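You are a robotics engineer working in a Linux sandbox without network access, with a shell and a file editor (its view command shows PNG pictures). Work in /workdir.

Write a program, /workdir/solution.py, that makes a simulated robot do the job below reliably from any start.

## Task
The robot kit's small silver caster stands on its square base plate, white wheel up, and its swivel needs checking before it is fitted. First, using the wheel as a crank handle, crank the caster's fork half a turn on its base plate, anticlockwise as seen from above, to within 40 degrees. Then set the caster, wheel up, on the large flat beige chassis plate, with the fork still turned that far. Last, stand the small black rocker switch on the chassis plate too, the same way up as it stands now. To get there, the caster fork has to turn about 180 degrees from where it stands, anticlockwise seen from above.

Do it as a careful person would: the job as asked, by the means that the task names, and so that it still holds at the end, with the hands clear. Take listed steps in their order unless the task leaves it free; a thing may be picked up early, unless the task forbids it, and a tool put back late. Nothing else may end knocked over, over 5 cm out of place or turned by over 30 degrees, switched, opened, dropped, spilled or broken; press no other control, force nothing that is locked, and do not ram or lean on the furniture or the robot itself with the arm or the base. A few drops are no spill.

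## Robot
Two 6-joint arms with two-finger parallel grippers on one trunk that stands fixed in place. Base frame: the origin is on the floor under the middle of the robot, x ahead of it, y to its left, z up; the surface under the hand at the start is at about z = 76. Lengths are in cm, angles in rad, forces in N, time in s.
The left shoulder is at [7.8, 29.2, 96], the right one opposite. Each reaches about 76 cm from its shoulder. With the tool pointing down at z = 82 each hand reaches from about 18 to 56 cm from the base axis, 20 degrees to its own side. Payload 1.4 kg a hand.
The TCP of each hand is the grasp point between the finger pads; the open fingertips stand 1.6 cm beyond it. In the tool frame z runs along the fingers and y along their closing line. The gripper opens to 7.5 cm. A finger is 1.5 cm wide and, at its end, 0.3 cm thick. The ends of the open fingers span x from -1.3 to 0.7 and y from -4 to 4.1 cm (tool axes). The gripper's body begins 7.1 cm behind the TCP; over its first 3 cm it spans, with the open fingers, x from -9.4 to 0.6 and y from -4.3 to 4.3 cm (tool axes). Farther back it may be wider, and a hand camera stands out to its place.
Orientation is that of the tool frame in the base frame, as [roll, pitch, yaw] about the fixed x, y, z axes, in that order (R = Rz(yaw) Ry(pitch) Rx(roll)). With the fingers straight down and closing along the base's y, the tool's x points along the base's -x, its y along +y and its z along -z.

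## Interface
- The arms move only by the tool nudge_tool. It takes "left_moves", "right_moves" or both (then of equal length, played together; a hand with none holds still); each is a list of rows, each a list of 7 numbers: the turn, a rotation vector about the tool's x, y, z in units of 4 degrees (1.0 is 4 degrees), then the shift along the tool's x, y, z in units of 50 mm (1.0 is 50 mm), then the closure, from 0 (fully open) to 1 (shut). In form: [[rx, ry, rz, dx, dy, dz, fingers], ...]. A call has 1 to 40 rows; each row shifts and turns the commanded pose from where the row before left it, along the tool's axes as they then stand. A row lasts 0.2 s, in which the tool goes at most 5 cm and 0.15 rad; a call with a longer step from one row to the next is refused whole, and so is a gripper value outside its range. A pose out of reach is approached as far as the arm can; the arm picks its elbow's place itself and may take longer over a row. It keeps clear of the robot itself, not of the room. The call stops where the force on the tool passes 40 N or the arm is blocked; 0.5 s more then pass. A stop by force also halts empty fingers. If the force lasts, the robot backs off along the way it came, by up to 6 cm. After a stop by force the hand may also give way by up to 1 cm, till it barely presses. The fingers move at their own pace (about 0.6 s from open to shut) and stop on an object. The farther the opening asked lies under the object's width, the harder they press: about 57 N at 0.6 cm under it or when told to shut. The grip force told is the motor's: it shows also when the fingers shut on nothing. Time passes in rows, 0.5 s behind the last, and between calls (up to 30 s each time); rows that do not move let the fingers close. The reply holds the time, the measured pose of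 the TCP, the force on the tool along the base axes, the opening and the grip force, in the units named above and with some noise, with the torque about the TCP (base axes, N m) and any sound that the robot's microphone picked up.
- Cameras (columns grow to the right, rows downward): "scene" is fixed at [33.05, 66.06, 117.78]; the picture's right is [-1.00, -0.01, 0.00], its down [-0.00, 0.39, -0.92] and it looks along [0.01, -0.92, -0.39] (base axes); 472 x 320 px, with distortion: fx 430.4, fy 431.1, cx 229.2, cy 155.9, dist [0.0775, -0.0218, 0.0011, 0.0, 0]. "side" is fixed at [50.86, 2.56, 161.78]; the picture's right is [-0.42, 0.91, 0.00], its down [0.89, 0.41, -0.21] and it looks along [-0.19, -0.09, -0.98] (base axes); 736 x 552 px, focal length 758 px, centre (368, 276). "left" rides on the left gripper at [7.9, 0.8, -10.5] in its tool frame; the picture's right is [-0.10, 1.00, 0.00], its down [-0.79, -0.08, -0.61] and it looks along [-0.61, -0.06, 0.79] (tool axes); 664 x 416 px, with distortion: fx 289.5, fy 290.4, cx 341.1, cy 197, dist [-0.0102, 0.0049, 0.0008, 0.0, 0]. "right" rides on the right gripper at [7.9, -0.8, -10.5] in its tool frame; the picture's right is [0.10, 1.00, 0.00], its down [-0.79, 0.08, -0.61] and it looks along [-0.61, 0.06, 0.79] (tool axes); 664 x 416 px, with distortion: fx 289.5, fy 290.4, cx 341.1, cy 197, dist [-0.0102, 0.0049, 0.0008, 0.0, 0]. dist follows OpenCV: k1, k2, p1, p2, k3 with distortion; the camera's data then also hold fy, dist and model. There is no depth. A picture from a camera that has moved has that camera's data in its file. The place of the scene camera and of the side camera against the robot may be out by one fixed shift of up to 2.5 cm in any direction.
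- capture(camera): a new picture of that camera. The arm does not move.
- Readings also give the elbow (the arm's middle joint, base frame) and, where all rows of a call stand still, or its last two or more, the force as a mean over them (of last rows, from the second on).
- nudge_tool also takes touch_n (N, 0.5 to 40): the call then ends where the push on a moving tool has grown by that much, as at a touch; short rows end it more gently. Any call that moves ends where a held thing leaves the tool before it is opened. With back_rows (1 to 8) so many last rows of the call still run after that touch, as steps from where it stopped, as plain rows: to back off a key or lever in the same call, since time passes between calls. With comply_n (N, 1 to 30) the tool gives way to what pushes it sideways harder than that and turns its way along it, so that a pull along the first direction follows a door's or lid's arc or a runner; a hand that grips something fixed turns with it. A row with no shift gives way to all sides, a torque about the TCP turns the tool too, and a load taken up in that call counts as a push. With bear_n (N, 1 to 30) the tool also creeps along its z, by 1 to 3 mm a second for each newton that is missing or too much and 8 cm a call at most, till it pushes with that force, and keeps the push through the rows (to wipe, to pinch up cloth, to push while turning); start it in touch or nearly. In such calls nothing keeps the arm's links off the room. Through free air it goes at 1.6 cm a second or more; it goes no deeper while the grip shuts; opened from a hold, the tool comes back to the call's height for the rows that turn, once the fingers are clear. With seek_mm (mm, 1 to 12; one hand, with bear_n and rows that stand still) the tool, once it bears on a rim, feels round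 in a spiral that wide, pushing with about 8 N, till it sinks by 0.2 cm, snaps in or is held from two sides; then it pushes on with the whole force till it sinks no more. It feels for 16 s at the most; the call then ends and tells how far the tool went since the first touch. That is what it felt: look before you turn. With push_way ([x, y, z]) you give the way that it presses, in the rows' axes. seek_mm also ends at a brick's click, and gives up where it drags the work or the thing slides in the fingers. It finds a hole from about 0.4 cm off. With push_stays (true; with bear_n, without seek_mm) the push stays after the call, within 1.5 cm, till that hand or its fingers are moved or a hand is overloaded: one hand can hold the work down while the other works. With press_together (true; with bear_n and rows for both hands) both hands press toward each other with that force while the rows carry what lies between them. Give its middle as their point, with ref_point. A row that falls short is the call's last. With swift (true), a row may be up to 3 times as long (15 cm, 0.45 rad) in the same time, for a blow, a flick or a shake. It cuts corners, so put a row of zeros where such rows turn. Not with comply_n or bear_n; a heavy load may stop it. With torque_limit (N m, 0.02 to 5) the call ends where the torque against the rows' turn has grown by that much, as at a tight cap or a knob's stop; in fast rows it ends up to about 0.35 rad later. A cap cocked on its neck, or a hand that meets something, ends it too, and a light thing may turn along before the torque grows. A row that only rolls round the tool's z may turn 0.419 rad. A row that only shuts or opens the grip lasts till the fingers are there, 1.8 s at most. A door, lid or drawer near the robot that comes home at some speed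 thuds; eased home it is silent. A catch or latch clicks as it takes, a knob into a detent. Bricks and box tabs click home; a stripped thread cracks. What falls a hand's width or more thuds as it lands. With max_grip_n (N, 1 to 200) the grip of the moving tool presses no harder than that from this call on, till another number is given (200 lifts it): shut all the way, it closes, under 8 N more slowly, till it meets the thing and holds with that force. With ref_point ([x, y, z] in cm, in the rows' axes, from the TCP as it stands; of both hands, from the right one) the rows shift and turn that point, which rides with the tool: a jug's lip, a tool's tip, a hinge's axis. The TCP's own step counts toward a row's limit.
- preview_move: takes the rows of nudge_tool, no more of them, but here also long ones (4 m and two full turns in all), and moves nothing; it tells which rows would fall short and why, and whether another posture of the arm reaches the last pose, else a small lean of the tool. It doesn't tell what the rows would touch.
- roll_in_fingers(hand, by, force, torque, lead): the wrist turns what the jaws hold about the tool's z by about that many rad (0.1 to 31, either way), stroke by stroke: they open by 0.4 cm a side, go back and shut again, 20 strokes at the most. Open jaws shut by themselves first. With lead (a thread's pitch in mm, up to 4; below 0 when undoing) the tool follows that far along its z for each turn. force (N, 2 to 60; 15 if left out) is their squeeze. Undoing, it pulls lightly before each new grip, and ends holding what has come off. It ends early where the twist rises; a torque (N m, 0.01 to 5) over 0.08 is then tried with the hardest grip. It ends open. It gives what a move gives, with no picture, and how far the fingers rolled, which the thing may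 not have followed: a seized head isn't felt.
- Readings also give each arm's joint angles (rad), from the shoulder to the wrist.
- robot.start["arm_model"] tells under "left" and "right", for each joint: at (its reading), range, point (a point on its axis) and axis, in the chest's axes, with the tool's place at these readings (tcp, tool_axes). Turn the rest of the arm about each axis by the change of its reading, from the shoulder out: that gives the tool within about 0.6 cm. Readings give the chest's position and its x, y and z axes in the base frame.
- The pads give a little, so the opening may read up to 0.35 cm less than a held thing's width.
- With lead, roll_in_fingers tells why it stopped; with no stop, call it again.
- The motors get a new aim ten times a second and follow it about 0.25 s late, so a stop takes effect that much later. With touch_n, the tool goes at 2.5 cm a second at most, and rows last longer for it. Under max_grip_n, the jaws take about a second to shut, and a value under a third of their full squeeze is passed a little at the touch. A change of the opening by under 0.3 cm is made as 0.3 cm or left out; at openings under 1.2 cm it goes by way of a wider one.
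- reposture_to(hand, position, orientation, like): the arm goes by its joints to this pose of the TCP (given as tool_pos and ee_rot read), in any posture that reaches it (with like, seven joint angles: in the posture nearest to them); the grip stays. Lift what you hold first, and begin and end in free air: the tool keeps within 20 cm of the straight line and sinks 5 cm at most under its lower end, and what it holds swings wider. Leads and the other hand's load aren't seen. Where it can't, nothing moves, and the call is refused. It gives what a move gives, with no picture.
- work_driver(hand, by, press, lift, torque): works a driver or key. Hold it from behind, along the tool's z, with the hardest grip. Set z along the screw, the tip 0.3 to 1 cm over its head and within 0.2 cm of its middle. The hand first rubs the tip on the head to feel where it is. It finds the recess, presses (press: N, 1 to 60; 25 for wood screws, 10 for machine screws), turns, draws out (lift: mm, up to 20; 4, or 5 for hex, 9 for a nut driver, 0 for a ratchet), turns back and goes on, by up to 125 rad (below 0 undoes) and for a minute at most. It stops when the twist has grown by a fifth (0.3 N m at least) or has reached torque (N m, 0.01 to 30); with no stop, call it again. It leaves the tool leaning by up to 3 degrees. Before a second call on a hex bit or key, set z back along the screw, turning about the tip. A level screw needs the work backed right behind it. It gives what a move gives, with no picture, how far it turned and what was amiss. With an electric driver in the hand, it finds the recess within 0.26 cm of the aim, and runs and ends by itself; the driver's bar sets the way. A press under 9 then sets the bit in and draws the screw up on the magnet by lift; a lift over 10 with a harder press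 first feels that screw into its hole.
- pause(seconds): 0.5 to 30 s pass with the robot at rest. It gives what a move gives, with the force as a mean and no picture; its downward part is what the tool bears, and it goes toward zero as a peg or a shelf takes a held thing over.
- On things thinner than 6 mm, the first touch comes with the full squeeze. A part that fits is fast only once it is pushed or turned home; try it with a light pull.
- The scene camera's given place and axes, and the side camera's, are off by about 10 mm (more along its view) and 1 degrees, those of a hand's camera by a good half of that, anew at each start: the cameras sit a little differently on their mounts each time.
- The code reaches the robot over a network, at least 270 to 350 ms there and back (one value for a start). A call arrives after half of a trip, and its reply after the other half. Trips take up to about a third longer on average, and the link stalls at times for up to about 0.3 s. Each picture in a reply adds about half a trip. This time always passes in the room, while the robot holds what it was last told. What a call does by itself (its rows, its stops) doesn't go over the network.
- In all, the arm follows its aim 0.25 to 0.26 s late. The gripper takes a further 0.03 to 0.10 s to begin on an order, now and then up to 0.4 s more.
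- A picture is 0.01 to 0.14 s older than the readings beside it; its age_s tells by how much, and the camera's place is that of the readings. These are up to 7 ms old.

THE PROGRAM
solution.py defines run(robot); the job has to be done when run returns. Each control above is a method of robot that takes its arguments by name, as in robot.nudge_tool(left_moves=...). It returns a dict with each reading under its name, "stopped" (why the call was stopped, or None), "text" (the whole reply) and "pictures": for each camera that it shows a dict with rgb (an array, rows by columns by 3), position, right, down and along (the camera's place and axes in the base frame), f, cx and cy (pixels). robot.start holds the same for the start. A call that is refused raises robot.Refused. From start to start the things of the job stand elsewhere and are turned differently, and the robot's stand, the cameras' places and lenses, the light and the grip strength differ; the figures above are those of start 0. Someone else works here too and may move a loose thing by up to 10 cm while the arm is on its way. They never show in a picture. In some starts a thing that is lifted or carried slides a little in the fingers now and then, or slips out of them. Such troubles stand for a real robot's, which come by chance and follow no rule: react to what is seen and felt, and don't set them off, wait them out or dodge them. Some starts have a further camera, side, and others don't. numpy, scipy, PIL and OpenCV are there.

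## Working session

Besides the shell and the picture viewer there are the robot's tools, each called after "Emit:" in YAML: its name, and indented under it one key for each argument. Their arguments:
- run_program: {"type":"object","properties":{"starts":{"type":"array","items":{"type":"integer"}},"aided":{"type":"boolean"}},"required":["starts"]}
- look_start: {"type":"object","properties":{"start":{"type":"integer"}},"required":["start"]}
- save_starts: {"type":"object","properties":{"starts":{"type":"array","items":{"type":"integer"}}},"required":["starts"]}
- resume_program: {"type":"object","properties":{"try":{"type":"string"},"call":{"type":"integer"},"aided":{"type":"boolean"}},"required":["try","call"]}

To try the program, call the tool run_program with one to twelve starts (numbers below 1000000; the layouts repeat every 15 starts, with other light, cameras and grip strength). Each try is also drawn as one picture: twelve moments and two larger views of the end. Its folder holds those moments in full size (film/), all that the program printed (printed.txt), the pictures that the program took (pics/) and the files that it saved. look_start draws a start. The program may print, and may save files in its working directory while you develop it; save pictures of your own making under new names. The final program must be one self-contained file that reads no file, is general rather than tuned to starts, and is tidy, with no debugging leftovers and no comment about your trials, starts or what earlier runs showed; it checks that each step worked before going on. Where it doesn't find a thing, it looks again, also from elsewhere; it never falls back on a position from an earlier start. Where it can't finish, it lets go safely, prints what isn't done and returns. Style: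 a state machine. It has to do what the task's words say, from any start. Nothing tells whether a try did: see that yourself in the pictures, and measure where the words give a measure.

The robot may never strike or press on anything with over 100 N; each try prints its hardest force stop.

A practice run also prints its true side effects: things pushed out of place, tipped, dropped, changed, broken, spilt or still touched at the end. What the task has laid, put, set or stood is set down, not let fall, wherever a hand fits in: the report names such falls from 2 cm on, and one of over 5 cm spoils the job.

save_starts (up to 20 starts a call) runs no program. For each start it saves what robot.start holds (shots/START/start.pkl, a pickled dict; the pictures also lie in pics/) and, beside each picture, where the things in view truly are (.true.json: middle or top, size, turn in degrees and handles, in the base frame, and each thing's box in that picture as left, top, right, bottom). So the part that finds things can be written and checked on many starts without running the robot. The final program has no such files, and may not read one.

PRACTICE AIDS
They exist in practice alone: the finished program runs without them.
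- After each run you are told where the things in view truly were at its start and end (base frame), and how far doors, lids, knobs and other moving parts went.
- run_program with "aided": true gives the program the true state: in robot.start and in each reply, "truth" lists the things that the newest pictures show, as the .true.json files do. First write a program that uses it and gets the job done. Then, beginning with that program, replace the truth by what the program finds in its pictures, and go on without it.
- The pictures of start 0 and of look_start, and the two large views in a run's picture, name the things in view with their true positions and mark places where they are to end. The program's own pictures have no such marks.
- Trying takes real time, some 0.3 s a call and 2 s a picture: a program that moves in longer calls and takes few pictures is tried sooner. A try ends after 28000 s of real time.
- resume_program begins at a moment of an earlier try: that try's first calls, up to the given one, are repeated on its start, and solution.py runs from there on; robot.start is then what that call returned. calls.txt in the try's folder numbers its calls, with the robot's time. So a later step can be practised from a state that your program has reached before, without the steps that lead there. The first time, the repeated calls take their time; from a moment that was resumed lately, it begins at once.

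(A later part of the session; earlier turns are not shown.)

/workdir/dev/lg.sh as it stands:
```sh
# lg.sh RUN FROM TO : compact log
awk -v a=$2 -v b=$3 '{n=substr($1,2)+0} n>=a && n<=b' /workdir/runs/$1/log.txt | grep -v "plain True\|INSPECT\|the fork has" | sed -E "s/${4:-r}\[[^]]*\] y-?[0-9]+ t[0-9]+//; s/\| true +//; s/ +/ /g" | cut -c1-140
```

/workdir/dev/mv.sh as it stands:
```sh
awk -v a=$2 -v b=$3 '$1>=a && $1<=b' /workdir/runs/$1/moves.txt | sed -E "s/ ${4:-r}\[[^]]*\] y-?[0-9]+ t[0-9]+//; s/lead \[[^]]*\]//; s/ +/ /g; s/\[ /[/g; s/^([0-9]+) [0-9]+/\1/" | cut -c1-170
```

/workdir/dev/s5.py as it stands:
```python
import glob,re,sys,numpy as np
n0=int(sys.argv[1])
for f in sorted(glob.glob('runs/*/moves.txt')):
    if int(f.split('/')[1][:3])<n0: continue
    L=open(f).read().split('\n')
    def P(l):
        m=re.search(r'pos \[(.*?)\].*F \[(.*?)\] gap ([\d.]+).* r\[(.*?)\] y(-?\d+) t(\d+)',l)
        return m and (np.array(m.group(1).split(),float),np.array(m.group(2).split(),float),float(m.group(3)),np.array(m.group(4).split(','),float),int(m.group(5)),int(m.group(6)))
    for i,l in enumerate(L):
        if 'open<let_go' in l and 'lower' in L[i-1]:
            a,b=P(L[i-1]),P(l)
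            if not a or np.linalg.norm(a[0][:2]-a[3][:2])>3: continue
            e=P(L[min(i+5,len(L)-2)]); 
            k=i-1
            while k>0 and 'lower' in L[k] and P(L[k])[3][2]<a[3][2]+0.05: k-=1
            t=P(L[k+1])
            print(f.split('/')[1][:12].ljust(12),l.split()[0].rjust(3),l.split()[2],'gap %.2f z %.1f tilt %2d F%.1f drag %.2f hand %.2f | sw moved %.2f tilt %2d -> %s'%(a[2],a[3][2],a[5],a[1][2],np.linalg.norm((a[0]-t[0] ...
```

Emit:
run_program:
  starts: [111,119,102,123,112,127,97]
  aided: true

```text
start 111: the program ran to its end; ended at 553 s after 364 calls; force stops 0; side effects: none; picture: runs/025_start111/film.png
truly, at the start (base frame, cm): caster fork middle [46.6, 11.2, 76.7], turned to -0.0 degrees (shut 0.0, open 360.0); caster middle [46.6, 11.1, 76.1], turned 35.0 degrees; chassis plate middle [47.3, -11.9, 76.1], turned 83.0 degrees; rocker switch middle [47.1, 5.7, 76.7], turned -70.0 degrees; caster wheel middle [46.1, 12.5, 78.0], turned to 0.0 degrees (shut 0.0, open 360.0); rocker middle [47.1, 5.7, 77.5], turned to 11.0 degrees (shut 11.0, open -11.0); sprung contact middle [65.0, 16.2, 78.9], slid to 0.0 (shut 0.0, open 0.3); test key middle [65.6, 10.6, 78.3], slid to -0.0 (shut 0.0, open 0.3)
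truly, at the end (base frame, cm): caster fork middle [46.6, 11.2, 76.7], turned to -0.0 degrees (shut 0.0, open 360.0); caster middle [46.6, 11.1, 76.1], turned 35.0 degrees; chassis plate middle [46.7, -12.2, 76.1], turned 84.0 degrees; rocker switch middle [47.2, -9.7, 77.0], turned -76.0 degrees; pliers middle [46.8, -51.7, 76.8], turned -20.0 degrees; sponge middle [41.0, -66.0, 77.6]; caster wheel middle [46.1, 12.5, 78.0], turned to 0.0 degrees (shut 0.0, open 360.0); rocker middle [47.2, -9.7, 77.8], turned to 11.0 degrees (shut 11.0, open -11.0); kitchen scale tare button middle [50.4, -70.5, 77.9], slid to -0.0 (shut 0.0, open 0.2); solder reel middle [67.2, -37.6, 77.3], turned -90.0 degrees; kitchen scale middle [59.0, -65.0, 76.9], turned -90.0 degrees; soldering tile middle [66.5, -26.5, 76.3], turned -88.0 degrees; ribbon end middle [67.8, 28.7, 76.3], turned to -0.0 degrees (shut 0.0, open 75.0); ribbon end middle [67.7, 27.2, 76.3], turned to -0.0 degrees (shut 0.0, open 75.0); sprung contact middle [65.0, 16.2, 78.9], slid to 0.0 (shut 0.0, open 0.3); ribbon span middle [70.6, 29.2, 76.4], turned to -0.7 degrees (shut 0.0, open 75.0)
truly, parts that move: caster fork turns from 0 (shut) to 360 (open) degrees: -0 at the start, -0 to -0 on the way, -0 at the end; caster wheel turns from 0 (shut) to 360 (open) degrees: 0 at the start, 0 to 0 on the way, 0 at the end; rocker turns from 11 (shut) to -11 (open) degrees: 11 at the start, 11 to 11 on the way, 11 at the end; sprung contact slides from 0 (shut) to 3 (open) mm: 0 at the start, 0 to 0 on the way, 0 at the end; test key slides from 0 (shut) to 3 (open) mm: -0 at the start, -0 to -0 on the way, -0 at the end; ribbon end turns from 0 (shut) to 75 (open) degrees: -0 at the start, -0 to -0 on the way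, -0 at the end; ribbon end turns from 0 (shut) to 75 (open) degrees: -0 at the start, -0 to -0 on the way, -0 at the end; ribbon span turns from 0 (shut) to 75 (open) degrees: -0.8 at the start, -0.8 to -0.7 on the way, -0.7 at the end
SURVEY SWITCH (l5) SWITCH (r5) SWITCH (r10) SWITCH (r10) SWI cpu 26

start 119: the program ran to its end; ended at 671 s after 417 calls; force stops 0; side effects: none; picture: runs/025_start119/film.png
truly, at the start (base frame, cm): caster fork middle [50.5, 17.8, 76.7], turned to -0.0 degrees (shut 0.0, open 360.0); caster middle [50.5, 17.9, 76.1], turned -171.0 degrees; chassis plate middle [53.7, -14.2, 76.1], turned -24.0 degrees; rocker switch middle [51.4, 4.3, 76.7], turned -173.0 degrees; rocker middle [51.4, 4.3, 77.5], turned to 11.0 degrees (shut 11.0, open -11.0); caster wheel middle [50.3, 16.4, 78.0], turned to 0.0 degrees (shut 0.0, open 360.0)
truly, at the end (base frame, cm): caster fork middle [50.5, 17.8, 76.7], turned to -0.0 degrees (shut 0.0, open 360.0); caster middle [50.5, 17.9, 76.1], turned -171.0 degrees; chassis plate middle [52.5, -14.5, 76.1], turned -22.0 degrees; rocker switch middle [54.8, -15.1, 77.0], turned -176.0 degrees; pliers middle [56.8, -46.7, 76.8], turned -20.0 degrees; sponge middle [51.0, -61.0, 77.6]; caster wheel middle [50.3, 16.4, 78.0], turned to 0.0 degrees (shut 0.0, open 360.0); rocker middle [54.8, -15.1, 77.8], turned to 11.0 degrees (shut 11.0, open -11.0); kitchen scale tare button middle [60.4, -65.5, 77.9], slid to -0.0 (shut 0.0, open 0.2)
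truly, parts that move: caster fork turns from 0 (shut) to 360 (open) degrees: -0 at the start, -0 to -0 on the way, -0 at the end; rocker turns from 11 (shut) to -11 (open) degrees: 11 at the start, 11 to 11 on the way, 11 at the end; caster wheel turns from 0 (shut) to 360 (open) degrees: 0 at the start, 0 to 0 on the way, 0 at the end; sprung contact slides from 0 (shut) to 3 (open) mm: 0 at the start, 0 to 0 on the way, 0 at the end; test key slides from 0 (shut) to 3 (open) mm: -0 at the start, -0 to -0 on the way, -0 at the end; ribbon end turns from 0 (shut) to 75 (open) degrees: -0 at the start, -0 to -0 on the way, -0 at the end; ribbon end turns from 0 (shut) to 75 (open) degrees: -0 at the start, -0 to -0 on the way, -0 at the end; ribbon end turns from 0 (shut) to 75 (open) degrees: -0 at the start, -0 to -0 on the way, -0 at the end
SURVEY SWITCH (l15) SWITCH (r20) SWITCH (r15) SWITCH (r15) S cpu 46

start 102: the program ran to its end; ended at 849 s after 521 calls; force stops 0; side effects: none; picture: runs/025_start102/film.png
truly, at the start (base frame, cm): caster fork middle [65.9, 5.7, 76.7], turned to -0.0 degrees (shut 0.0, open 360.0); caster middle [66.0, 5.7, 76.1], turned 88.0 degrees; chassis plate middle [57.4, -8.5, 76.1], turned -86.0 degrees; rocker switch middle [44.0, -3.2, 76.7], turned -89.0 degrees; rocker middle [44.0, -3.2, 77.5], turned to 11.0 degrees (shut 11.0, open -11.0)
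truly, at the end (base frame, cm): caster fork middle [65.9, 5.7, 76.7], turned to -0.0 degrees (shut 0.0, open 360.0); caster middle [66.0, 5.7, 76.1], turned 88.0 degrees; chassis plate middle [55.7, -9.4, 76.1], turned -88.0 degrees; rocker switch middle [56.1, -11.9, 77.0], turned -85.0 degrees; pliers middle [56.8, -51.8, 76.8], turned -20.0 degrees; sponge middle [51.0, -66.0, 77.6]; rocker middle [56.1, -11.9, 77.8], turned to 11.0 degrees (shut 11.0, open -11.0)
truly, parts that move: caster fork turns from 0 (shut) to 360 (open) degrees: -0 at the start, -0 to -0 on the way, -0 at the end; rocker turns from 11 (shut) to -11 (open) degrees: 11 at the start, 11 to 11 on the way, 11 at the end; caster wheel turns from 0 (shut) to 360 (open) degrees: 0 at the start, 0 to 0 on the way, 0 at the end; test key slides from 0 (shut) to 3 (open) mm: -0 at the start, -0 to -0 on the way, -0 at the end; ribbon end turns from 0 (shut) to 75 (open) degrees: -0 at the start, -0 to -0 on the way, -0 at the end; ribbon end turns from 0 (shut) to 75 (open) degrees: -0 at the start, -0 to -0 on the way, -0 at the end; ribbon span turns from 0 (shut) to 75 (open) degrees: -0.8 at the start, -0.8 to -0.8 on the way, -0.8 at the end; sprung contact slides from 0 (shut) to 3 (open) mm: 0 at the start, 0 to 0 on the way, 0 at the end
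SURVEY SWITCH (r20) SWITCH (r25) SWITCH (r25) ? SWITCH (r25) cpu 63

start 123: the program ran to its end; ended at 774 s after 481 calls; force stops 0; side effects: none; picture: runs/025_start123/film.png
truly, at the start (base frame, cm): caster fork middle [50.5, -9.0, 76.7], turned to -0.0 degrees (shut 0.0, open 360.0); caster middle [50.4, -8.9, 76.1], turned -125.0 degrees; chassis plate middle [47.0, -19.6, 76.1], turned -1.0 degrees; rocker switch middle [52.6, -3.2, 76.7], turned 15.0 degrees; caster wheel middle [51.3, -10.1, 78.0], turned to 0.0 degrees (shut 0.0, open 360.0); rocker middle [52.6, -3.2, 77.5], turned to 11.0 degrees (shut 11.0, open -11.0); wire offcut middle [68.8, -13.2, 77.5], turned -104.0 degrees; wire offcut middle [70.0, -13.5, 77.5], turned -92.0 degrees; steel parts dish middle [70.0, -13.5, 78.1], turned -90.0 degrees; pliers middle [51.8, -56.8, 76.8], turned -20.0 degrees; wire offcut middle [71.2, -13.8, 77.5], turned -80.0 degrees; soldering tile middle [71.5, -31.5, 76.3], turned -88.0 degrees
truly, at the end (base frame, cm): caster fork middle [43.9, -2.8, 76.7], turned to -189.2 degrees (shut 0.0, open 360.0); caster middle [43.9, -2.9, 76.1], turned -132.0 degrees; chassis plate middle [46.7, -19.7, 76.1], turned -1.0 degrees; rocker switch middle [48.9, -19.1, 77.0], turned 63.0 degrees; pliers middle [51.8, -56.8, 76.8], turned -20.0 degrees; rocker middle [48.9, -19.1, 77.8], turned to 11.0 degrees (shut 11.0, open -11.0); sponge middle [46.0, -71.0, 77.6]; battery lead middle [68.6, 29.8, 76.2]; caster wheel middle [43.4, -1.6, 78.1], turned to 276.3 degrees (shut 0.0, open 360.0); battery clip middle [69.0, 26.2, 76.3], turned -95.0 degrees; solder reel middle [72.2, -42.6, 77.3], turned -90.0 degrees; soldering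 tile middle [71.5, -31.5, 76.3], turned -88.0 degrees; barrel plug middle [71.4, 32.5, 76.4], turned -89.0 degrees
truly, parts that move: caster fork turns from 0 (shut) to 360 (open) degrees: -0 at the start, -190.6 to 3.4 on the way, -189.2 at the end; caster wheel turns from 0 (shut) to 360 (open) degrees: 0 at the start, -7.5 to 276.4 on the way, 276.3 at the end; rocker turns from 11 (shut) to -11 (open) degrees: 11 at the start, 11 to 11 on the way, 11 at the end; sprung contact slides from 0 (shut) to 3 (open) mm: 0 at the start, 0 to 0 on the way, 0 at the end; test key slides from 0 (shut) to 3 (open) mm: -0 at the start, -0 to -0 on the way, -0 at the end; ribbon end turns from 0 (shut) to 75 (open) degrees: -0 at the start, -0 to -0 on the way, -0 at the end; ribbon end turns from 0 (shut) to 75 (open) degrees: -0 at the start, -0 to -0 on the way, -0 at the end; ribbon span turns from 0 (shut) to 75 (open) degrees: -0.8 at the start, -0.8 to -0.8 on the way, -0.8 at the end
SURVEY SWITCH (l35) SWITCH (r10) SWITCH (r0) SB: the right a cpu 51

start 112: the program ran to its end; ended at 583 s after 374 calls; force stops 0; side effects: none; picture: runs/025_start112/film.png
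truly, at the start (base frame, cm): caster fork middle [60.4, 20.9, 76.7], turned to -0.0 degrees (shut 0.0, open 360.0); caster middle [60.5, 20.8, 76.1], turned 44.0 degrees; chassis plate middle [48.8, -21.4, 76.1], turned -122.0 degrees; rocker switch middle [41.9, 12.7, 76.7], turned 49.0 degrees; rocker middle [41.9, 12.7, 77.5], turned to 11.0 degrees (shut 11.0, open -11.0); caster wheel middle [59.8, 22.1, 78.0], turned to 0.0 degrees (shut 0.0, open 360.0); battery clip middle [69.0, 31.2, 76.3], turned -95.0 degrees; sprung contact middle [70.0, 16.2, 78.9], slid to 0.0 (shut 0.0, open 0.3); battery lead middle [68.6, 34.8, 76.2]; test key middle [70.6, 10.6, 78.3], slid to -0.0 (shut 0.0, open 0.3)
truly, at the end (base frame, cm): caster fork middle [60.4, 20.9, 76.7], turned to -0.0 degrees (shut 0.0, open 360.0); caster middle [60.5, 20.8, 76.1], turned 44.0 degrees; chassis plate middle [47.8, -21.6, 76.1], turned -123.0 degrees; rocker switch middle [46.3, -23.8, 77.0], turned 45.0 degrees; rocker middle [46.3, -23.8, 77.8], turned to 11.0 degrees (shut 11.0, open -11.0); pliers middle [51.8, -51.8, 76.8], turned -20.0 degrees; sponge middle [46.0, -66.0, 77.6]; caster wheel middle [59.8, 22.1, 78.0], turned to 0.0 degrees (shut 0.0, open 360.0); battery lead middle [68.6, 34.8, 76.2]; kitchen scale tare button middle [55.4, -70.5, 77.9], slid to -0.0 (shut 0.0, open 0.2); battery clip middle [69.0, 31.2, 76.3], turned -95.0 degrees; 9 volt battery middle [70.7, 42.3, 76.8], turned -90.0 degrees; AA battery middle [70.3, 46.2, 76.7], turned 0.0 degrees; AA battery middle [70.3, 47.6, 76.7], turned 0.0 degrees; solder reel middle [72.2, -37.6, 77.3], turned -90.0 degrees; AA battery middle [70.3, 49.1, 76.7], turned 0.0 degrees
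truly, parts that move: caster fork turns from 0 (shut) to 360 (open) degrees: -0 at the start, -0 to -0 on the way, -0 at the end; rocker turns from 11 (shut) to -11 (open) degrees: 11 at the start, 11 to 11 on the way, 11 at the end; caster wheel turns from 0 (shut) to 360 (open) degrees: 0 at the start, 0 to 0 on the way, 0 at the end; sprung contact slides from 0 (shut) to 3 (open) mm: 0 at the start, 0 to 0 on the way, 0 at the end; test key slides from 0 (shut) to 3 (open) mm: -0 at the start, -0 to -0 on the way, -0 at the end; kitchen scale tare button slides from 0 (shut) to 2 (open) mm: -0 at the start, -0 to -0 on the way, -0 at the end; ribbon end turns from 0 (shut) to 75 (open) degrees: -0 at the start, -0 to -0 on the way, -0 at the end; ribbon end turns from 0 (shut) to 75 (open) degrees: -0 at the start, -0 to -0 on the way, -0 at the end
SURVEY SWITCH (l5) SWITCH (r10) SWITCH (r10) SWITCH (r10) SW cpu 28

start 127: the program ran to its end; ended at 595 s after 377 calls; force stops 0; side effects: none; picture: runs/025_start127/film.png
truly, at the start (base frame, cm): caster fork middle [60.4, 20.9, 76.7], turned to -0.0 degrees (shut 0.0, open 360.0); caster middle [60.5, 20.8, 76.1], turned 44.0 degrees; chassis plate middle [48.8, -21.4, 76.1], turned -122.0 degrees; rocker switch middle [41.9, 12.7, 76.7], turned 49.0 degrees; rocker middle [41.9, 12.7, 77.5], turned to 11.0 degrees (shut 11.0, open -11.0); caster wheel middle [59.8, 22.1, 78.0], turned to 0.0 degrees (shut 0.0, open 360.0); sprung contact middle [70.0, 16.2, 78.9], slid to 0.0 (shut 0.0, open 0.3); battery clip middle [69.0, 31.2, 76.3], turned -95.0 degrees; battery lead middle [68.6, 34.8, 76.2]; test key middle [70.6, 10.6, 78.3], slid to -0.0 (shut 0.0, open 0.3)
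truly, at the end (base frame, cm): caster fork middle [60.4, 20.9, 76.7], turned to -0.0 degrees (shut 0.0, open 360.0); caster middle [60.5, 20.8, 76.1], turned 44.0 degrees; chassis plate middle [48.1, -21.5, 76.1], turned -123.0 degrees; rocker switch middle [46.9, -23.4, 77.0], turned 47.0 degrees; rocker middle [46.9, -23.4, 77.8], turned to 11.0 degrees (shut 11.0, open -11.0); pliers middle [51.8, -51.8, 76.8], turned -20.0 degrees; sponge middle [46.0, -66.0, 77.6]; caster wheel middle [59.8, 22.1, 78.0], turned to 0.0 degrees (shut 0.0, open 360.0); battery lead middle [68.6, 34.8, 76.2]; kitchen scale tare button middle [55.4, -70.5, 77.9], slid to -0.0 (shut 0.0, open 0.2); battery clip middle [69.0, 31.2, 76.3], turned -95.0 degrees; 9 volt battery middle [70.7, 42.3, 76.8], turned -90.0 degrees; AA battery middle [70.3, 46.2, 76.7], turned 0.0 degrees; AA battery middle [70.3, 47.6, 76.7], turned 0.0 degrees; AA battery middle [70.3, 49.1, 76.7], turned 0.0 degrees; solder reel middle [72.2, -37.6, 77.3], turned -90.0 degrees
truly, parts that move: caster fork turns from 0 (shut) to 360 (open) degrees: -0 at the start, -0 to -0 on the way, -0 at the end; rocker turns from 11 (shut) to -11 (open) degrees: 11 at the start, 11 to 11 on the way, 11 at the end; caster wheel turns from 0 (shut) to 360 (open) degrees: 0 at the start, 0 to 0 on the way, 0 at the end; sprung contact slides from 0 (shut) to 3 (open) mm: 0 at the start, 0 to 0 on the way, 0 at the end; test key slides from 0 (shut) to 3 (open) mm: -0 at the start, -0 to -0 on the way, -0 at the end; ribbon end turns from 0 (shut) to 75 (open) degrees: -0 at the start, -0 to -0 on the way, -0 at the end; ribbon end turns from 0 (shut) to 75 (open) degrees: -0 at the start, -0 to -0 on the way, -0 at the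 end; ribbon span turns from 0 (shut) to 75 (open) degrees: -0.8 at the start, -0.8 to -0.8 on the way, -0.8 at the end
SURVEY SWITCH (l5) SWITCH (r10) SWITCH (r10) SWITCH (r10) SW cpu 27

start 97: the program ran to its end; ended at 599 s after 376 calls; force stops 0; side effects: none; picture: runs/025_start97/film.png
truly, at the start (base frame, cm): caster fork middle [60.4, 20.9, 76.7], turned to -0.0 degrees (shut 0.0, open 360.0); caster middle [60.5, 20.8, 76.1], turned 44.0 degrees; chassis plate middle [48.8, -21.4, 76.1], turned -122.0 degrees; rocker switch middle [41.9, 12.7, 76.7], turned 50.0 degrees; rocker middle [41.9, 12.7, 77.5], turned to 11.0 degrees (shut 11.0, open -11.0); steel parts dish middle [70.0, -8.5, 78.1], turned -90.0 degrees; red lead middle [69.7, 55.8, 77.1]; battery holder middle [70.3, 56.3, 76.7], turned -90.0 degrees; AA battery middle [70.3, 50.5, 76.7], turned 0.0 degrees; AA battery middle [70.3, 49.1, 76.7], turned 0.0 degrees; AA battery middle [70.3, 47.7, 76.7], turned 0.0 degrees; AA battery middle [70.3, 46.2, 76.7], turned 0.0 degrees; caster wheel middle [59.8, 22.1, 78.0], turned to 0.0 degrees (shut 0.0, open 360.0)
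truly, at the end (base frame, cm): caster fork middle [60.4, 20.9, 76.7], turned to -0.0 degrees (shut 0.0, open 360.0); caster middle [60.5, 20.8, 76.1], turned 44.0 degrees; chassis plate middle [48.0, -21.6, 76.1], turned -123.0 degrees; rocker switch middle [46.3, -23.8, 77.0], turned 45.0 degrees; rocker middle [46.3, -23.7, 77.8], turned to 11.0 degrees (shut 11.0, open -11.0); pliers middle [51.8, -51.7, 76.8], turned -20.0 degrees; sponge middle [46.0, -66.0, 77.6]; caster wheel middle [59.8, 22.1, 78.0], turned to 0.0 degrees (shut 0.0, open 360.0); battery lead middle [68.6, 34.8, 76.2]; kitchen scale tare button middle [55.4, -70.5, 77.9], slid to -0.0 (shut 0.0, open 0.2); battery clip middle [69.0, 31.2, 76.3], turned -95.0 degrees; 9 volt battery middle [70.7, 42.3, 76.8], turned -90.0 degrees; AA battery middle [70.3, 46.2, 76.7], turned 0.0 degrees; AA battery middle [70.3, 47.7, 76.7], turned 0.0 degrees; solder reel middle [72.2, -37.6, 77.3], turned -90.0 degrees; barrel plug middle [71.4, 37.5, 76.4], turned -89.0 degrees
truly, parts that move: caster fork turns from 0 (shut) to 360 (open) degrees: -0 at the start, -0 to -0 on the way, -0 at the end; rocker turns from 11 (shut) to -11 (open) degrees: 11 at the start, 11 to 11 on the way, 11 at the end; caster wheel turns from 0 (shut) to 360 (open) degrees: 0 at the start, 0 to 0 on the way, 0 at the end; test key slides from 0 (shut) to 3 (open) mm: -0 at the start, -0 to -0 on the way, -0 at the end; ribbon end turns from 0 (shut) to 75 (open) degrees: -0 at the start, -0 to -0 on the way, -0 at the end; ribbon end turns from 0 (shut) to 75 (open) degrees: -0 at the start, -0 to -0 on the way, -0 at the end; sprung contact slides from 0 (shut) to 3 (open) mm: 0 at the start, 0 to 0 on the way, 0 at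 the end; ribbon end turns from 0 (shut) to 75 (open) degrees: -0 at the start, -0 to -0 on the way, -0 at the end
SURVEY SWITCH (l5) SWITCH (r10) SWITCH (r10) SWITCH (r10) SW cpu 27
```

```bash
cd /workdir && for s in 111 119 102 123 112 127 97; do echo $s; cat runs/025_start$s/touch.txt | sed 's/nominal/nom/; s/onplate/op/'; done; grep setback runs/025_*/log.txt | cut -c1-150; python dev/s5.py 25 | awk '$NF!=0 || $(NF-4)>0.35'
```

```text
111
l lean 5 yaw -68 nom 0.53 err -0.24 seen 76.00 op 0 tipz 76.23 [47.07  6.4 ]
r lean 5 yaw 110 nom 0.53 err -0.16 seen 76.00 op 0 tipz 76.15 [36.26 -1.86]
r lean 10 yaw 16 nom 0.49 err -0.23 seen 76.03 op 1 tipz 76.26 [48.01 -9.44]
r lean 10 yaw 15 nom 0.49 err -0.12 seen 76.11 op 1 tipz 76.23 [ 46.55 -17.3 ]
r lean 10 yaw 104 nom 0.49 err -0.22 seen 76.06 op 1 tipz 76.28 [47.25 -9.16]
r lean 15 yaw 13 nom 0.45 err -0.24 seen 75.97 op 1 tipz 76.21 [48.05 -6.62]
119
l lean 15 yaw -85 nom 0.45 err -0.11 seen 76.12 op 0 tipz 76.23 [51.42  3.45]
r lean 20 yaw 5 nom 0.42 err -0.16 seen 75.63 op 0 tipz 75.79 [44.56 -1.62]
r lean 15 yaw 3 nom 0.45 err -0.31 seen 75.74 op 1 tipz 76.05 [ 56.06 -15.9 ]
r lean 15 yaw 92 nom 0.45 err -0.08 seen 75.88 op 1 tipz 75.96 [ 47.7  -12.14]
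r lean 20 yaw -56 nom 0.42 err -0.19 seen 75.89 op 1 tipz 76.08 [ 54.98 -16.41]
r lean 20 yaw 3 nom 0.42 err -0.32 seen 75.62 op 1 tipz 75.94 [ 58.25 -16.96]
102
r lean 20 yaw 0 nom 0.42 err -0.06 seen 75.97 op 0 tipz 76.03 [44.05 -3.17]
r lean 25 yaw 14 nom 0.40 err -0.26 seen 76.16 op 1 tipz 76.42 [ 58.09 -10.69]
r lean 25 yaw 28 nom 0.40 err -0.18 seen 76.25 op 1 tipz 76.44 [57.   -2.95]
r lean 25 yaw 26 nom 0.40 err -0.20 seen 76.15 op 1 tipz 76.36 [ 57.52 -10.96]
r lean 15 yaw 112 nom 0.45 err -0.27 seen 75.86 op 0 tipz 76.13 [43.37  1.57]
r lean 20 yaw -55 nom 0.42 err -0.11 seen 76.20 op 1 tipz 76.31 [ 56.14 -15.47]
123
l lean 35 yaw -74 nom 0.37 err -0.27 seen 76.01 op 0 tipz 76.28 [52.8  -4.03]
r lean 10 yaw 15 nom 0.49 err -0.64 seen 75.90 op 0 tipz 76.54 [42.59 -5.53]
r lean 0 yaw -75 nom 0.58 err -0.15 seen 76.10 op 1 tipz 76.25 [ 49.49 -19.08]
r lean 5 yaw -31 nom 0.53 err 0.08 seen 76.09 op 0 tipz 76.01 [42.45 -7.48]
r lean 10 yaw 59 nom 0.49 err -0.46 seen 75.80 op 1 tipz 76.26 [ 42.49 -19.  ]
r lean 10 yaw -27 nom 0.49 err -0.88 seen 75.41 op 1 tipz 76.29 [ 52.84 -20.04]
112
l lean 5 yaw -44 nom 0.53 err -0.10 seen 76.19 op 0 tipz 76.29 [41.83 11.81]
r lean 10 yaw 48 nom 0.49 err -0.17 seen 76.06 op 0 tipz 76.23 [40.44  1.74]
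r lean 10 yaw -43 nom 0.49 err 0.07 seen 76.38 op 1 tipz 76.31 [ 47.59 -23.34]
r lean 10 yaw -45 nom 0.49 err -0.02 seen 76.34 op 1 tipz 76.36 [ 51.58 -17.07]
r lean 5 yaw 46 nom 0.53 err -0.12 seen 76.11 op 1 tipz 76.23 [ 47.3  -23.03]
r lean 0 yaw -44 nom 0.58 err 0.11 seen 76.45 op 1 tipz 76.34 [ 44.88 -26.82]
127
l lean 5 yaw -44 nom 0.53 err -0.09 seen 76.20 op 0 tipz 76.28 [41.78 11.75]
r lean 10 yaw 48 nom 0.49 err -0.16 seen 76.09 op 0 tipz 76.25 [40.12  2.02]
r lean 10 yaw -42 nom 0.49 err -0.03 seen 76.30 op 1 tipz 76.33 [ 47.75 -23.71]
r lean 10 yaw -41 nom 0.49 err -0.16 seen 76.19 op 1 tipz 76.35 [ 51.82 -17.02]
r lean 5 yaw 48 nom 0.53 err -0.14 seen 76.08 op 1 tipz 76.22 [ 47.65 -23.19]
r lean 0 yaw -42 nom 0.58 err 0.10 seen 76.42 op 1 tipz 76.32 [ 45.61 -26.37]
97
l lean 5 yaw -44 nom 0.53 err -0.13 seen 76.12 op 0 tipz 76.24 [41.89 11.8 ]
r lean 10 yaw 48 nom 0.49 err -0.27 seen 75.96 op 0 tipz 76.23 [40.25  1.95]
r lean 10 yaw -43 nom 0.49 err 0.05 seen 76.35 op 1 tipz 76.30 [ 47.93 -23.3 ]
r lean 10 yaw -45 nom 0.49 err -0.20 seen 76.18 op 1 tipz 76.38 [ 51.78 -17.27]
r lean 5 yaw 46 nom 0.53 err -0.35 seen 75.88 op 1 tipz 76.23 [ 47.28 -22.79]
r lean 0 yaw -44 nom 0.58 err -0.10 seen 76.25 op 1 tipz 76.35 [ 45.47 -26.6 ]
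runs/025_start123/log.txt:[181]   setback: the right arm stopped in row 3 (right hand): the held thing left the tool; the commanded pose is now the me
025_start102 269 r gap 1.45 z 76.9 tilt 53 F3.1 drag 0.04 hand 0.16 | sw moved 0.41 tilt 82 -> 82
025_start102 326 r gap 1.47 z 76.5 tilt 83 F5.6 drag 0.04 hand 0.37 | sw moved 0.00 tilt 82 -> 82
025_start123 237 r gap 1.47 z 76.5 tilt 79 F3.7 drag 0.04 hand 0.03 | sw moved 0.00 tilt 82 -> 82
```

```bash
cd /workdir && sh dev/mv.sh 025_start102 232 269 c | sed -E 's/rot \[[^]]*\] //; s/err \[[^]]*\] //' | awk 'NR%2==0 || NR>26' | cut -c1-130; sh dev/lg.sh 025_start123 150 182 x | cut -c1-170; sh dev/mv.sh 025_start123 176 182 x | sed -E 's/rot \[[^]]*\] //; s/err \[[^]]*\] //' | cut -c1-160
```

```text
233 r steer<_grip pos [58.12 -10.76 78.04] F [6.5 2. 1.9] gap 3.67 r[57.9, -11.0, 77.0] y-62 t0 f-0 
235 r steer<_grip pos [57.11 -11.15 78.05] F [11.4 3.4 -1.1] gap 3.67 r[57.1, -11.3, 77.0] y-64 t0 f-0 
237 r steer<_grip pos [56.55 -11.34 78.05] F [-2.3 -0.5 -1.6] gap 3.67 r[56.6, -11.5, 77.0] y-66 t0 f-0 
239 r steer<_grip pos [57.17 -11.1 79.37] F [-6.5 -2.4 0.7] gap 3.67 r[56.5, -11.5, 77.0] y-66 t0 f-0 
241 r grip<_grip pos [57.23 -11.19 78.77] F [-2.5 -1. 0.78] gap 1.47 r[56.6, -11.4, 77.0] y-66 t0 f-0 
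243 r steer<carry pos [57.19 -11.12 78.82] F [3.3 1.7 -0.5] gap 1.47 r[56.6, -11.4, 77.0] y-66 t0 f-0 
245 r steer<carry pos [57.11 -11.21 80.61] F [3.2 1. -1. ] gap 1.47 r[56.5, -11.5, 78.8] y-66 t2 f-0 
247 r steer<convey pos [56.87 -7.47 81.4 ] F [-6. -2.6 0. ] gap 1.47 r[56.4, -7.9, 79.6] y-66 t1 f-0 
249 r steer<convey pos [56.23 -3.66 80.81] F [-13.5 -7.5 -0.1] gap 1.47 r[55.8, -4.1, 79.1] y-66 t0 f-0 
252 r steer<convey pos [55.37 -3.78 80.45] F [-8.6 -5.1 -1.2] gap 1.47 r[54.9, -4.3, 78.5] y-65 t2 f-0 
255 r lower<lower pos [55.78 -3.58 80.47] F [-3.13 -2.02 1.28] gap 1.47 r[55.3, -4.0, 78.5] y-65 t3 f-0 
257 r lower<lower pos [55.78 -3.5 79.71] F [-0.71 -0.6 2.41] gap 1.47 r[55.3, -3.9, 77.8] y-65 t3 f-0 
259 r lower<lower pos [55.92 -3.41 78.94] F [0.15 -0.31 2.34] gap 1.47 r[55.4, -3.9, 77.0] y-65 t1 f-0 
260 r lower<lower pos [55.93 -3.43 78.9 ] F [2.46 0.83 3.55] gap 1.47 r[55.4, -3.9, 77.0] y-65 t1 f-0 
261 r lower<lower pos [56.32 -3.22 78.67] F [2.28 0.72 3.66] gap 1.45 r[55.7, -3.7, 77.0] y-65 t22 f-0 
262 r lower<lower pos [56.33 -3.23 78.66] F [1.26 -0.06 3.83] gap 1.45 r[55.7, -3.7, 77.0] y-65 t23 f-0 
263 r lower<lower pos [56.36 -3.24 78.62] F [-4.51 -2.69 3.97] gap 1.45 r[55.7, -3.7, 77.0] y-65 t24 f-0 
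264 r lower<lower pos [56.56 -3.14 78.42] F [-2.1 -1.38 4.39] gap 1.45 r[55.8, -3.7, 77.0] y-65 t36 f-0 
265 r lower<lower pos [56.72 -3.08 78.22] F [0.42 -0.03 4.45] gap 1.45 r[56.0, -3.6, 76.9] y-65 t46 f-0 
266 r lower<lower pos [56.75 -3.05 78.07] F [-0.59 -0.39 6.02] gap 1.45 r[56.0, -3.6, 76.9] y-65 t52 f-0 
267 r lower<lower pos [56.74 -3.04 78.04] F [-4.08 -2.9 6.87] gap 1.45 r[56.0, -3.6, 76.9] y-65 t52 f-0 
268 r stay<lower pos [56.71 -3.04 78.11] F [-13. -6.6 3.1] gap 1.45 r[56.0, -3.6, 76.9] y-65 t53 f-0 
269 r open<let_go pos [56.85 -2.97 78.13] F [3.37 1.32 2.74] gap 4.06 r[56.4, -3.7, 76.8] y-66 t82 f-0 
[150] look 16 r z83.0 switch [ 49.48 -19.16 76.3 ] [15.] sc 1.18 mg 0.68 c[43.9, -2.9, 76.1] y-132 t0 r[49.8, -19.4, 77.0] y15 t0 f-189
[153] look 17 r z80.9 switch [ 49.49 -19.08 76.1 ] [15.] sc 1.27 mg 0.69 c[43.9, -2.9, 76.1] y-132 t0 r[49.8, -19.4, 77.0] y15 t0 f-189
[169] lowered [ 49.89 -18.94 77.85] expected 77.70 c[43.9, -2.9, 76.1] y-132 t0 r[49.8, -19.4, 77.0] y15 t0 f-189
[177] gripped [ 49.57 -18.99 78.98] 1.47 c[43.9, -2.9, 76.1] y-132 t0 r[49.9, -19.3, 77.0] y15 t0 f-189
[181] setback: the right arm stopped in row 3 (right hand): the held thing left the tool; the commanded pose is now the measured one
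[182] while getting clear: the right arm has lost what it held
176 r grip<_grip pos [49.56 -18.95 78.97] F [-2.8 -0.68 -0.16] gap 1.47 c[43.9, -2.9, 76.1] y-132 t0 r[49.9, -19.3, 77.0] y15 t0 f
177 r grip<_grip pos [49.57 -18.99 78.98] F [-1.55 -0.21 0.11] gap 1.47 c[43.9, -2.9, 76.1] y-132 t0 r[49.9, -19.3, 77.0] y15 t0 f
178 r steer<carry pos [49.6 -19.04 78.99] F [2.8 0.5 0.1] gap 1.47 c[43.9, -2.9, 76.1] y-132 t0 r[49.9, -19.3, 77.0] y15 t0 f-18
179 r steer<carry pos [49.25 -19.1 79.23] F [2.9 0.3 -1.3] gap 1.47 c[43.9, -2.9, 76.1] y-132 t0 r[49.5, -19.4, 77.2] y15 t1 f
180 r steer<carry pos [49.32 -19.13 80.25] F [4.4 1.2 -3.5] gap 1.47 c[43.9, -2.9, 76.1] y-132 t0 r[49.6, -19.4, 78.2] y15 t1 
181 r steer<convey pos [47.72 -19.32 80.8 ] F [-3.3 0.2 -0.7] gap 1.47 c[43.9, -2.9, 76.1] y-132 t0 r[47.3, -20.5, 76.8] y-65 t8
182 r get_clear<run pos [47.71 -19.34 80.78] F [-0.12 -0.1 0.29] gap 1.05 c[43.9, -2.9, 76.1] y-132 t0 r[47.3, -20.5, 76.8] y-6
```

```bash
cd /workdir && ls src dev && wc -l src/* && cat dev/build.sh && cat src/a_head.py
```

```text
dev:
D.pkl
build.sh
cal.py
cand.pkl
crops.py
ds.py
e1.py
e10.py
e2.py
e3.py
e4.py
e5.py
e6.py
e7.py
e8.py
e9.py
ed.py
lg.sh
looks.pkl
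mask.pkl
mk.py
mlog.py
motion0.py
mv.sh
p1.py
p2.py
rect.py
ref.pkl
rl.py
s1.py
s2.py
s3.py
s4.py
s5.py
s6.py
sf.pkl
show.py
show2.py
stats.py
surv.pkl
swtest.py
t_base.py
t_col.py
t_fit.py
t_look.py
t_mask.py
t_plan.py
t_skew.py
t_surv.py
tips.py
tips2.py
touchtest.py
v1.py
v10.py
v11.py
v12.py
v13.pkl
v13.py
v14.py
v2.py
v3.py
v4.py
v5.py
v6.py
v7.py
v8.py
v9.py
wrap.py
xlib.py

src:
a_head.py
b_view.py
c_find.py
d_arm.py
e_job.py
   49 src/a_head.py
  155 src/b_view.py
  280 src/c_find.py
  249 src/d_arm.py
  567 src/e_job.py
 1300 total
cd /workdir
if [ "$1" = dev ]; then (cat src/[a-e]_*.py; echo; echo "_DROPS = ${2:-0}"; cat dev/wrap.py) > solution.py; else cat src/[a-e]_*.py | grep -v '_LOG' > solution.py; fi
python -c "import ast;ast.parse(open('solution.py').read())" && python -m pyflakes solution.py 2>/dev/null; wc -l solution.py
"""Crank a caster's fork half a turn, then set the caster and a rocker switch on the chassis plate.

Lengths are in cm, angles in rad and forces in N, in the robot's base frame. Everything is found
with the two hand cameras; the job itself is the state machine in class Job.
"""
from collections import Counter, namedtuple
from enum import Enum, auto
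from functools import cached_property
from itertools import combinations, product

import cv2
import numpy as np
from scipy.optimize import least_squares, minimize
from scipy.spatial.transform import Rotation

BENCH_Z = 76.0
PLATE_Z = BENCH_Z + 0.3
FULL_GAP = 7.5


def wrap(angle, period=2 * np.pi):
    """The equivalent of an angle that lies nearest to zero."""
    return (angle + period / 2) % period - period / 2


def ramp(value, zero, one):
    return np.clip((value - zero) / (one - zero), 0, 1)


def heading(angle):
    return np.array([np.cos(angle), np.sin(angle)])


def turn_z(angle):
    c, s = np.cos(angle), np.sin(angle)
    return np.array([[c, -s, 0], [s, c, 0], [0, 0, 1]])


def box(xs, ys, zs):
    return np.array(list(product(xs, ys, zs)), float)


def ring(radius, count=16):
    return radius * heading(np.arange(count) * 2 * np.pi / count).T


def prism(outline, zs):
    return np.array([(x, y, z) for x, y in outline for z in zs])
```

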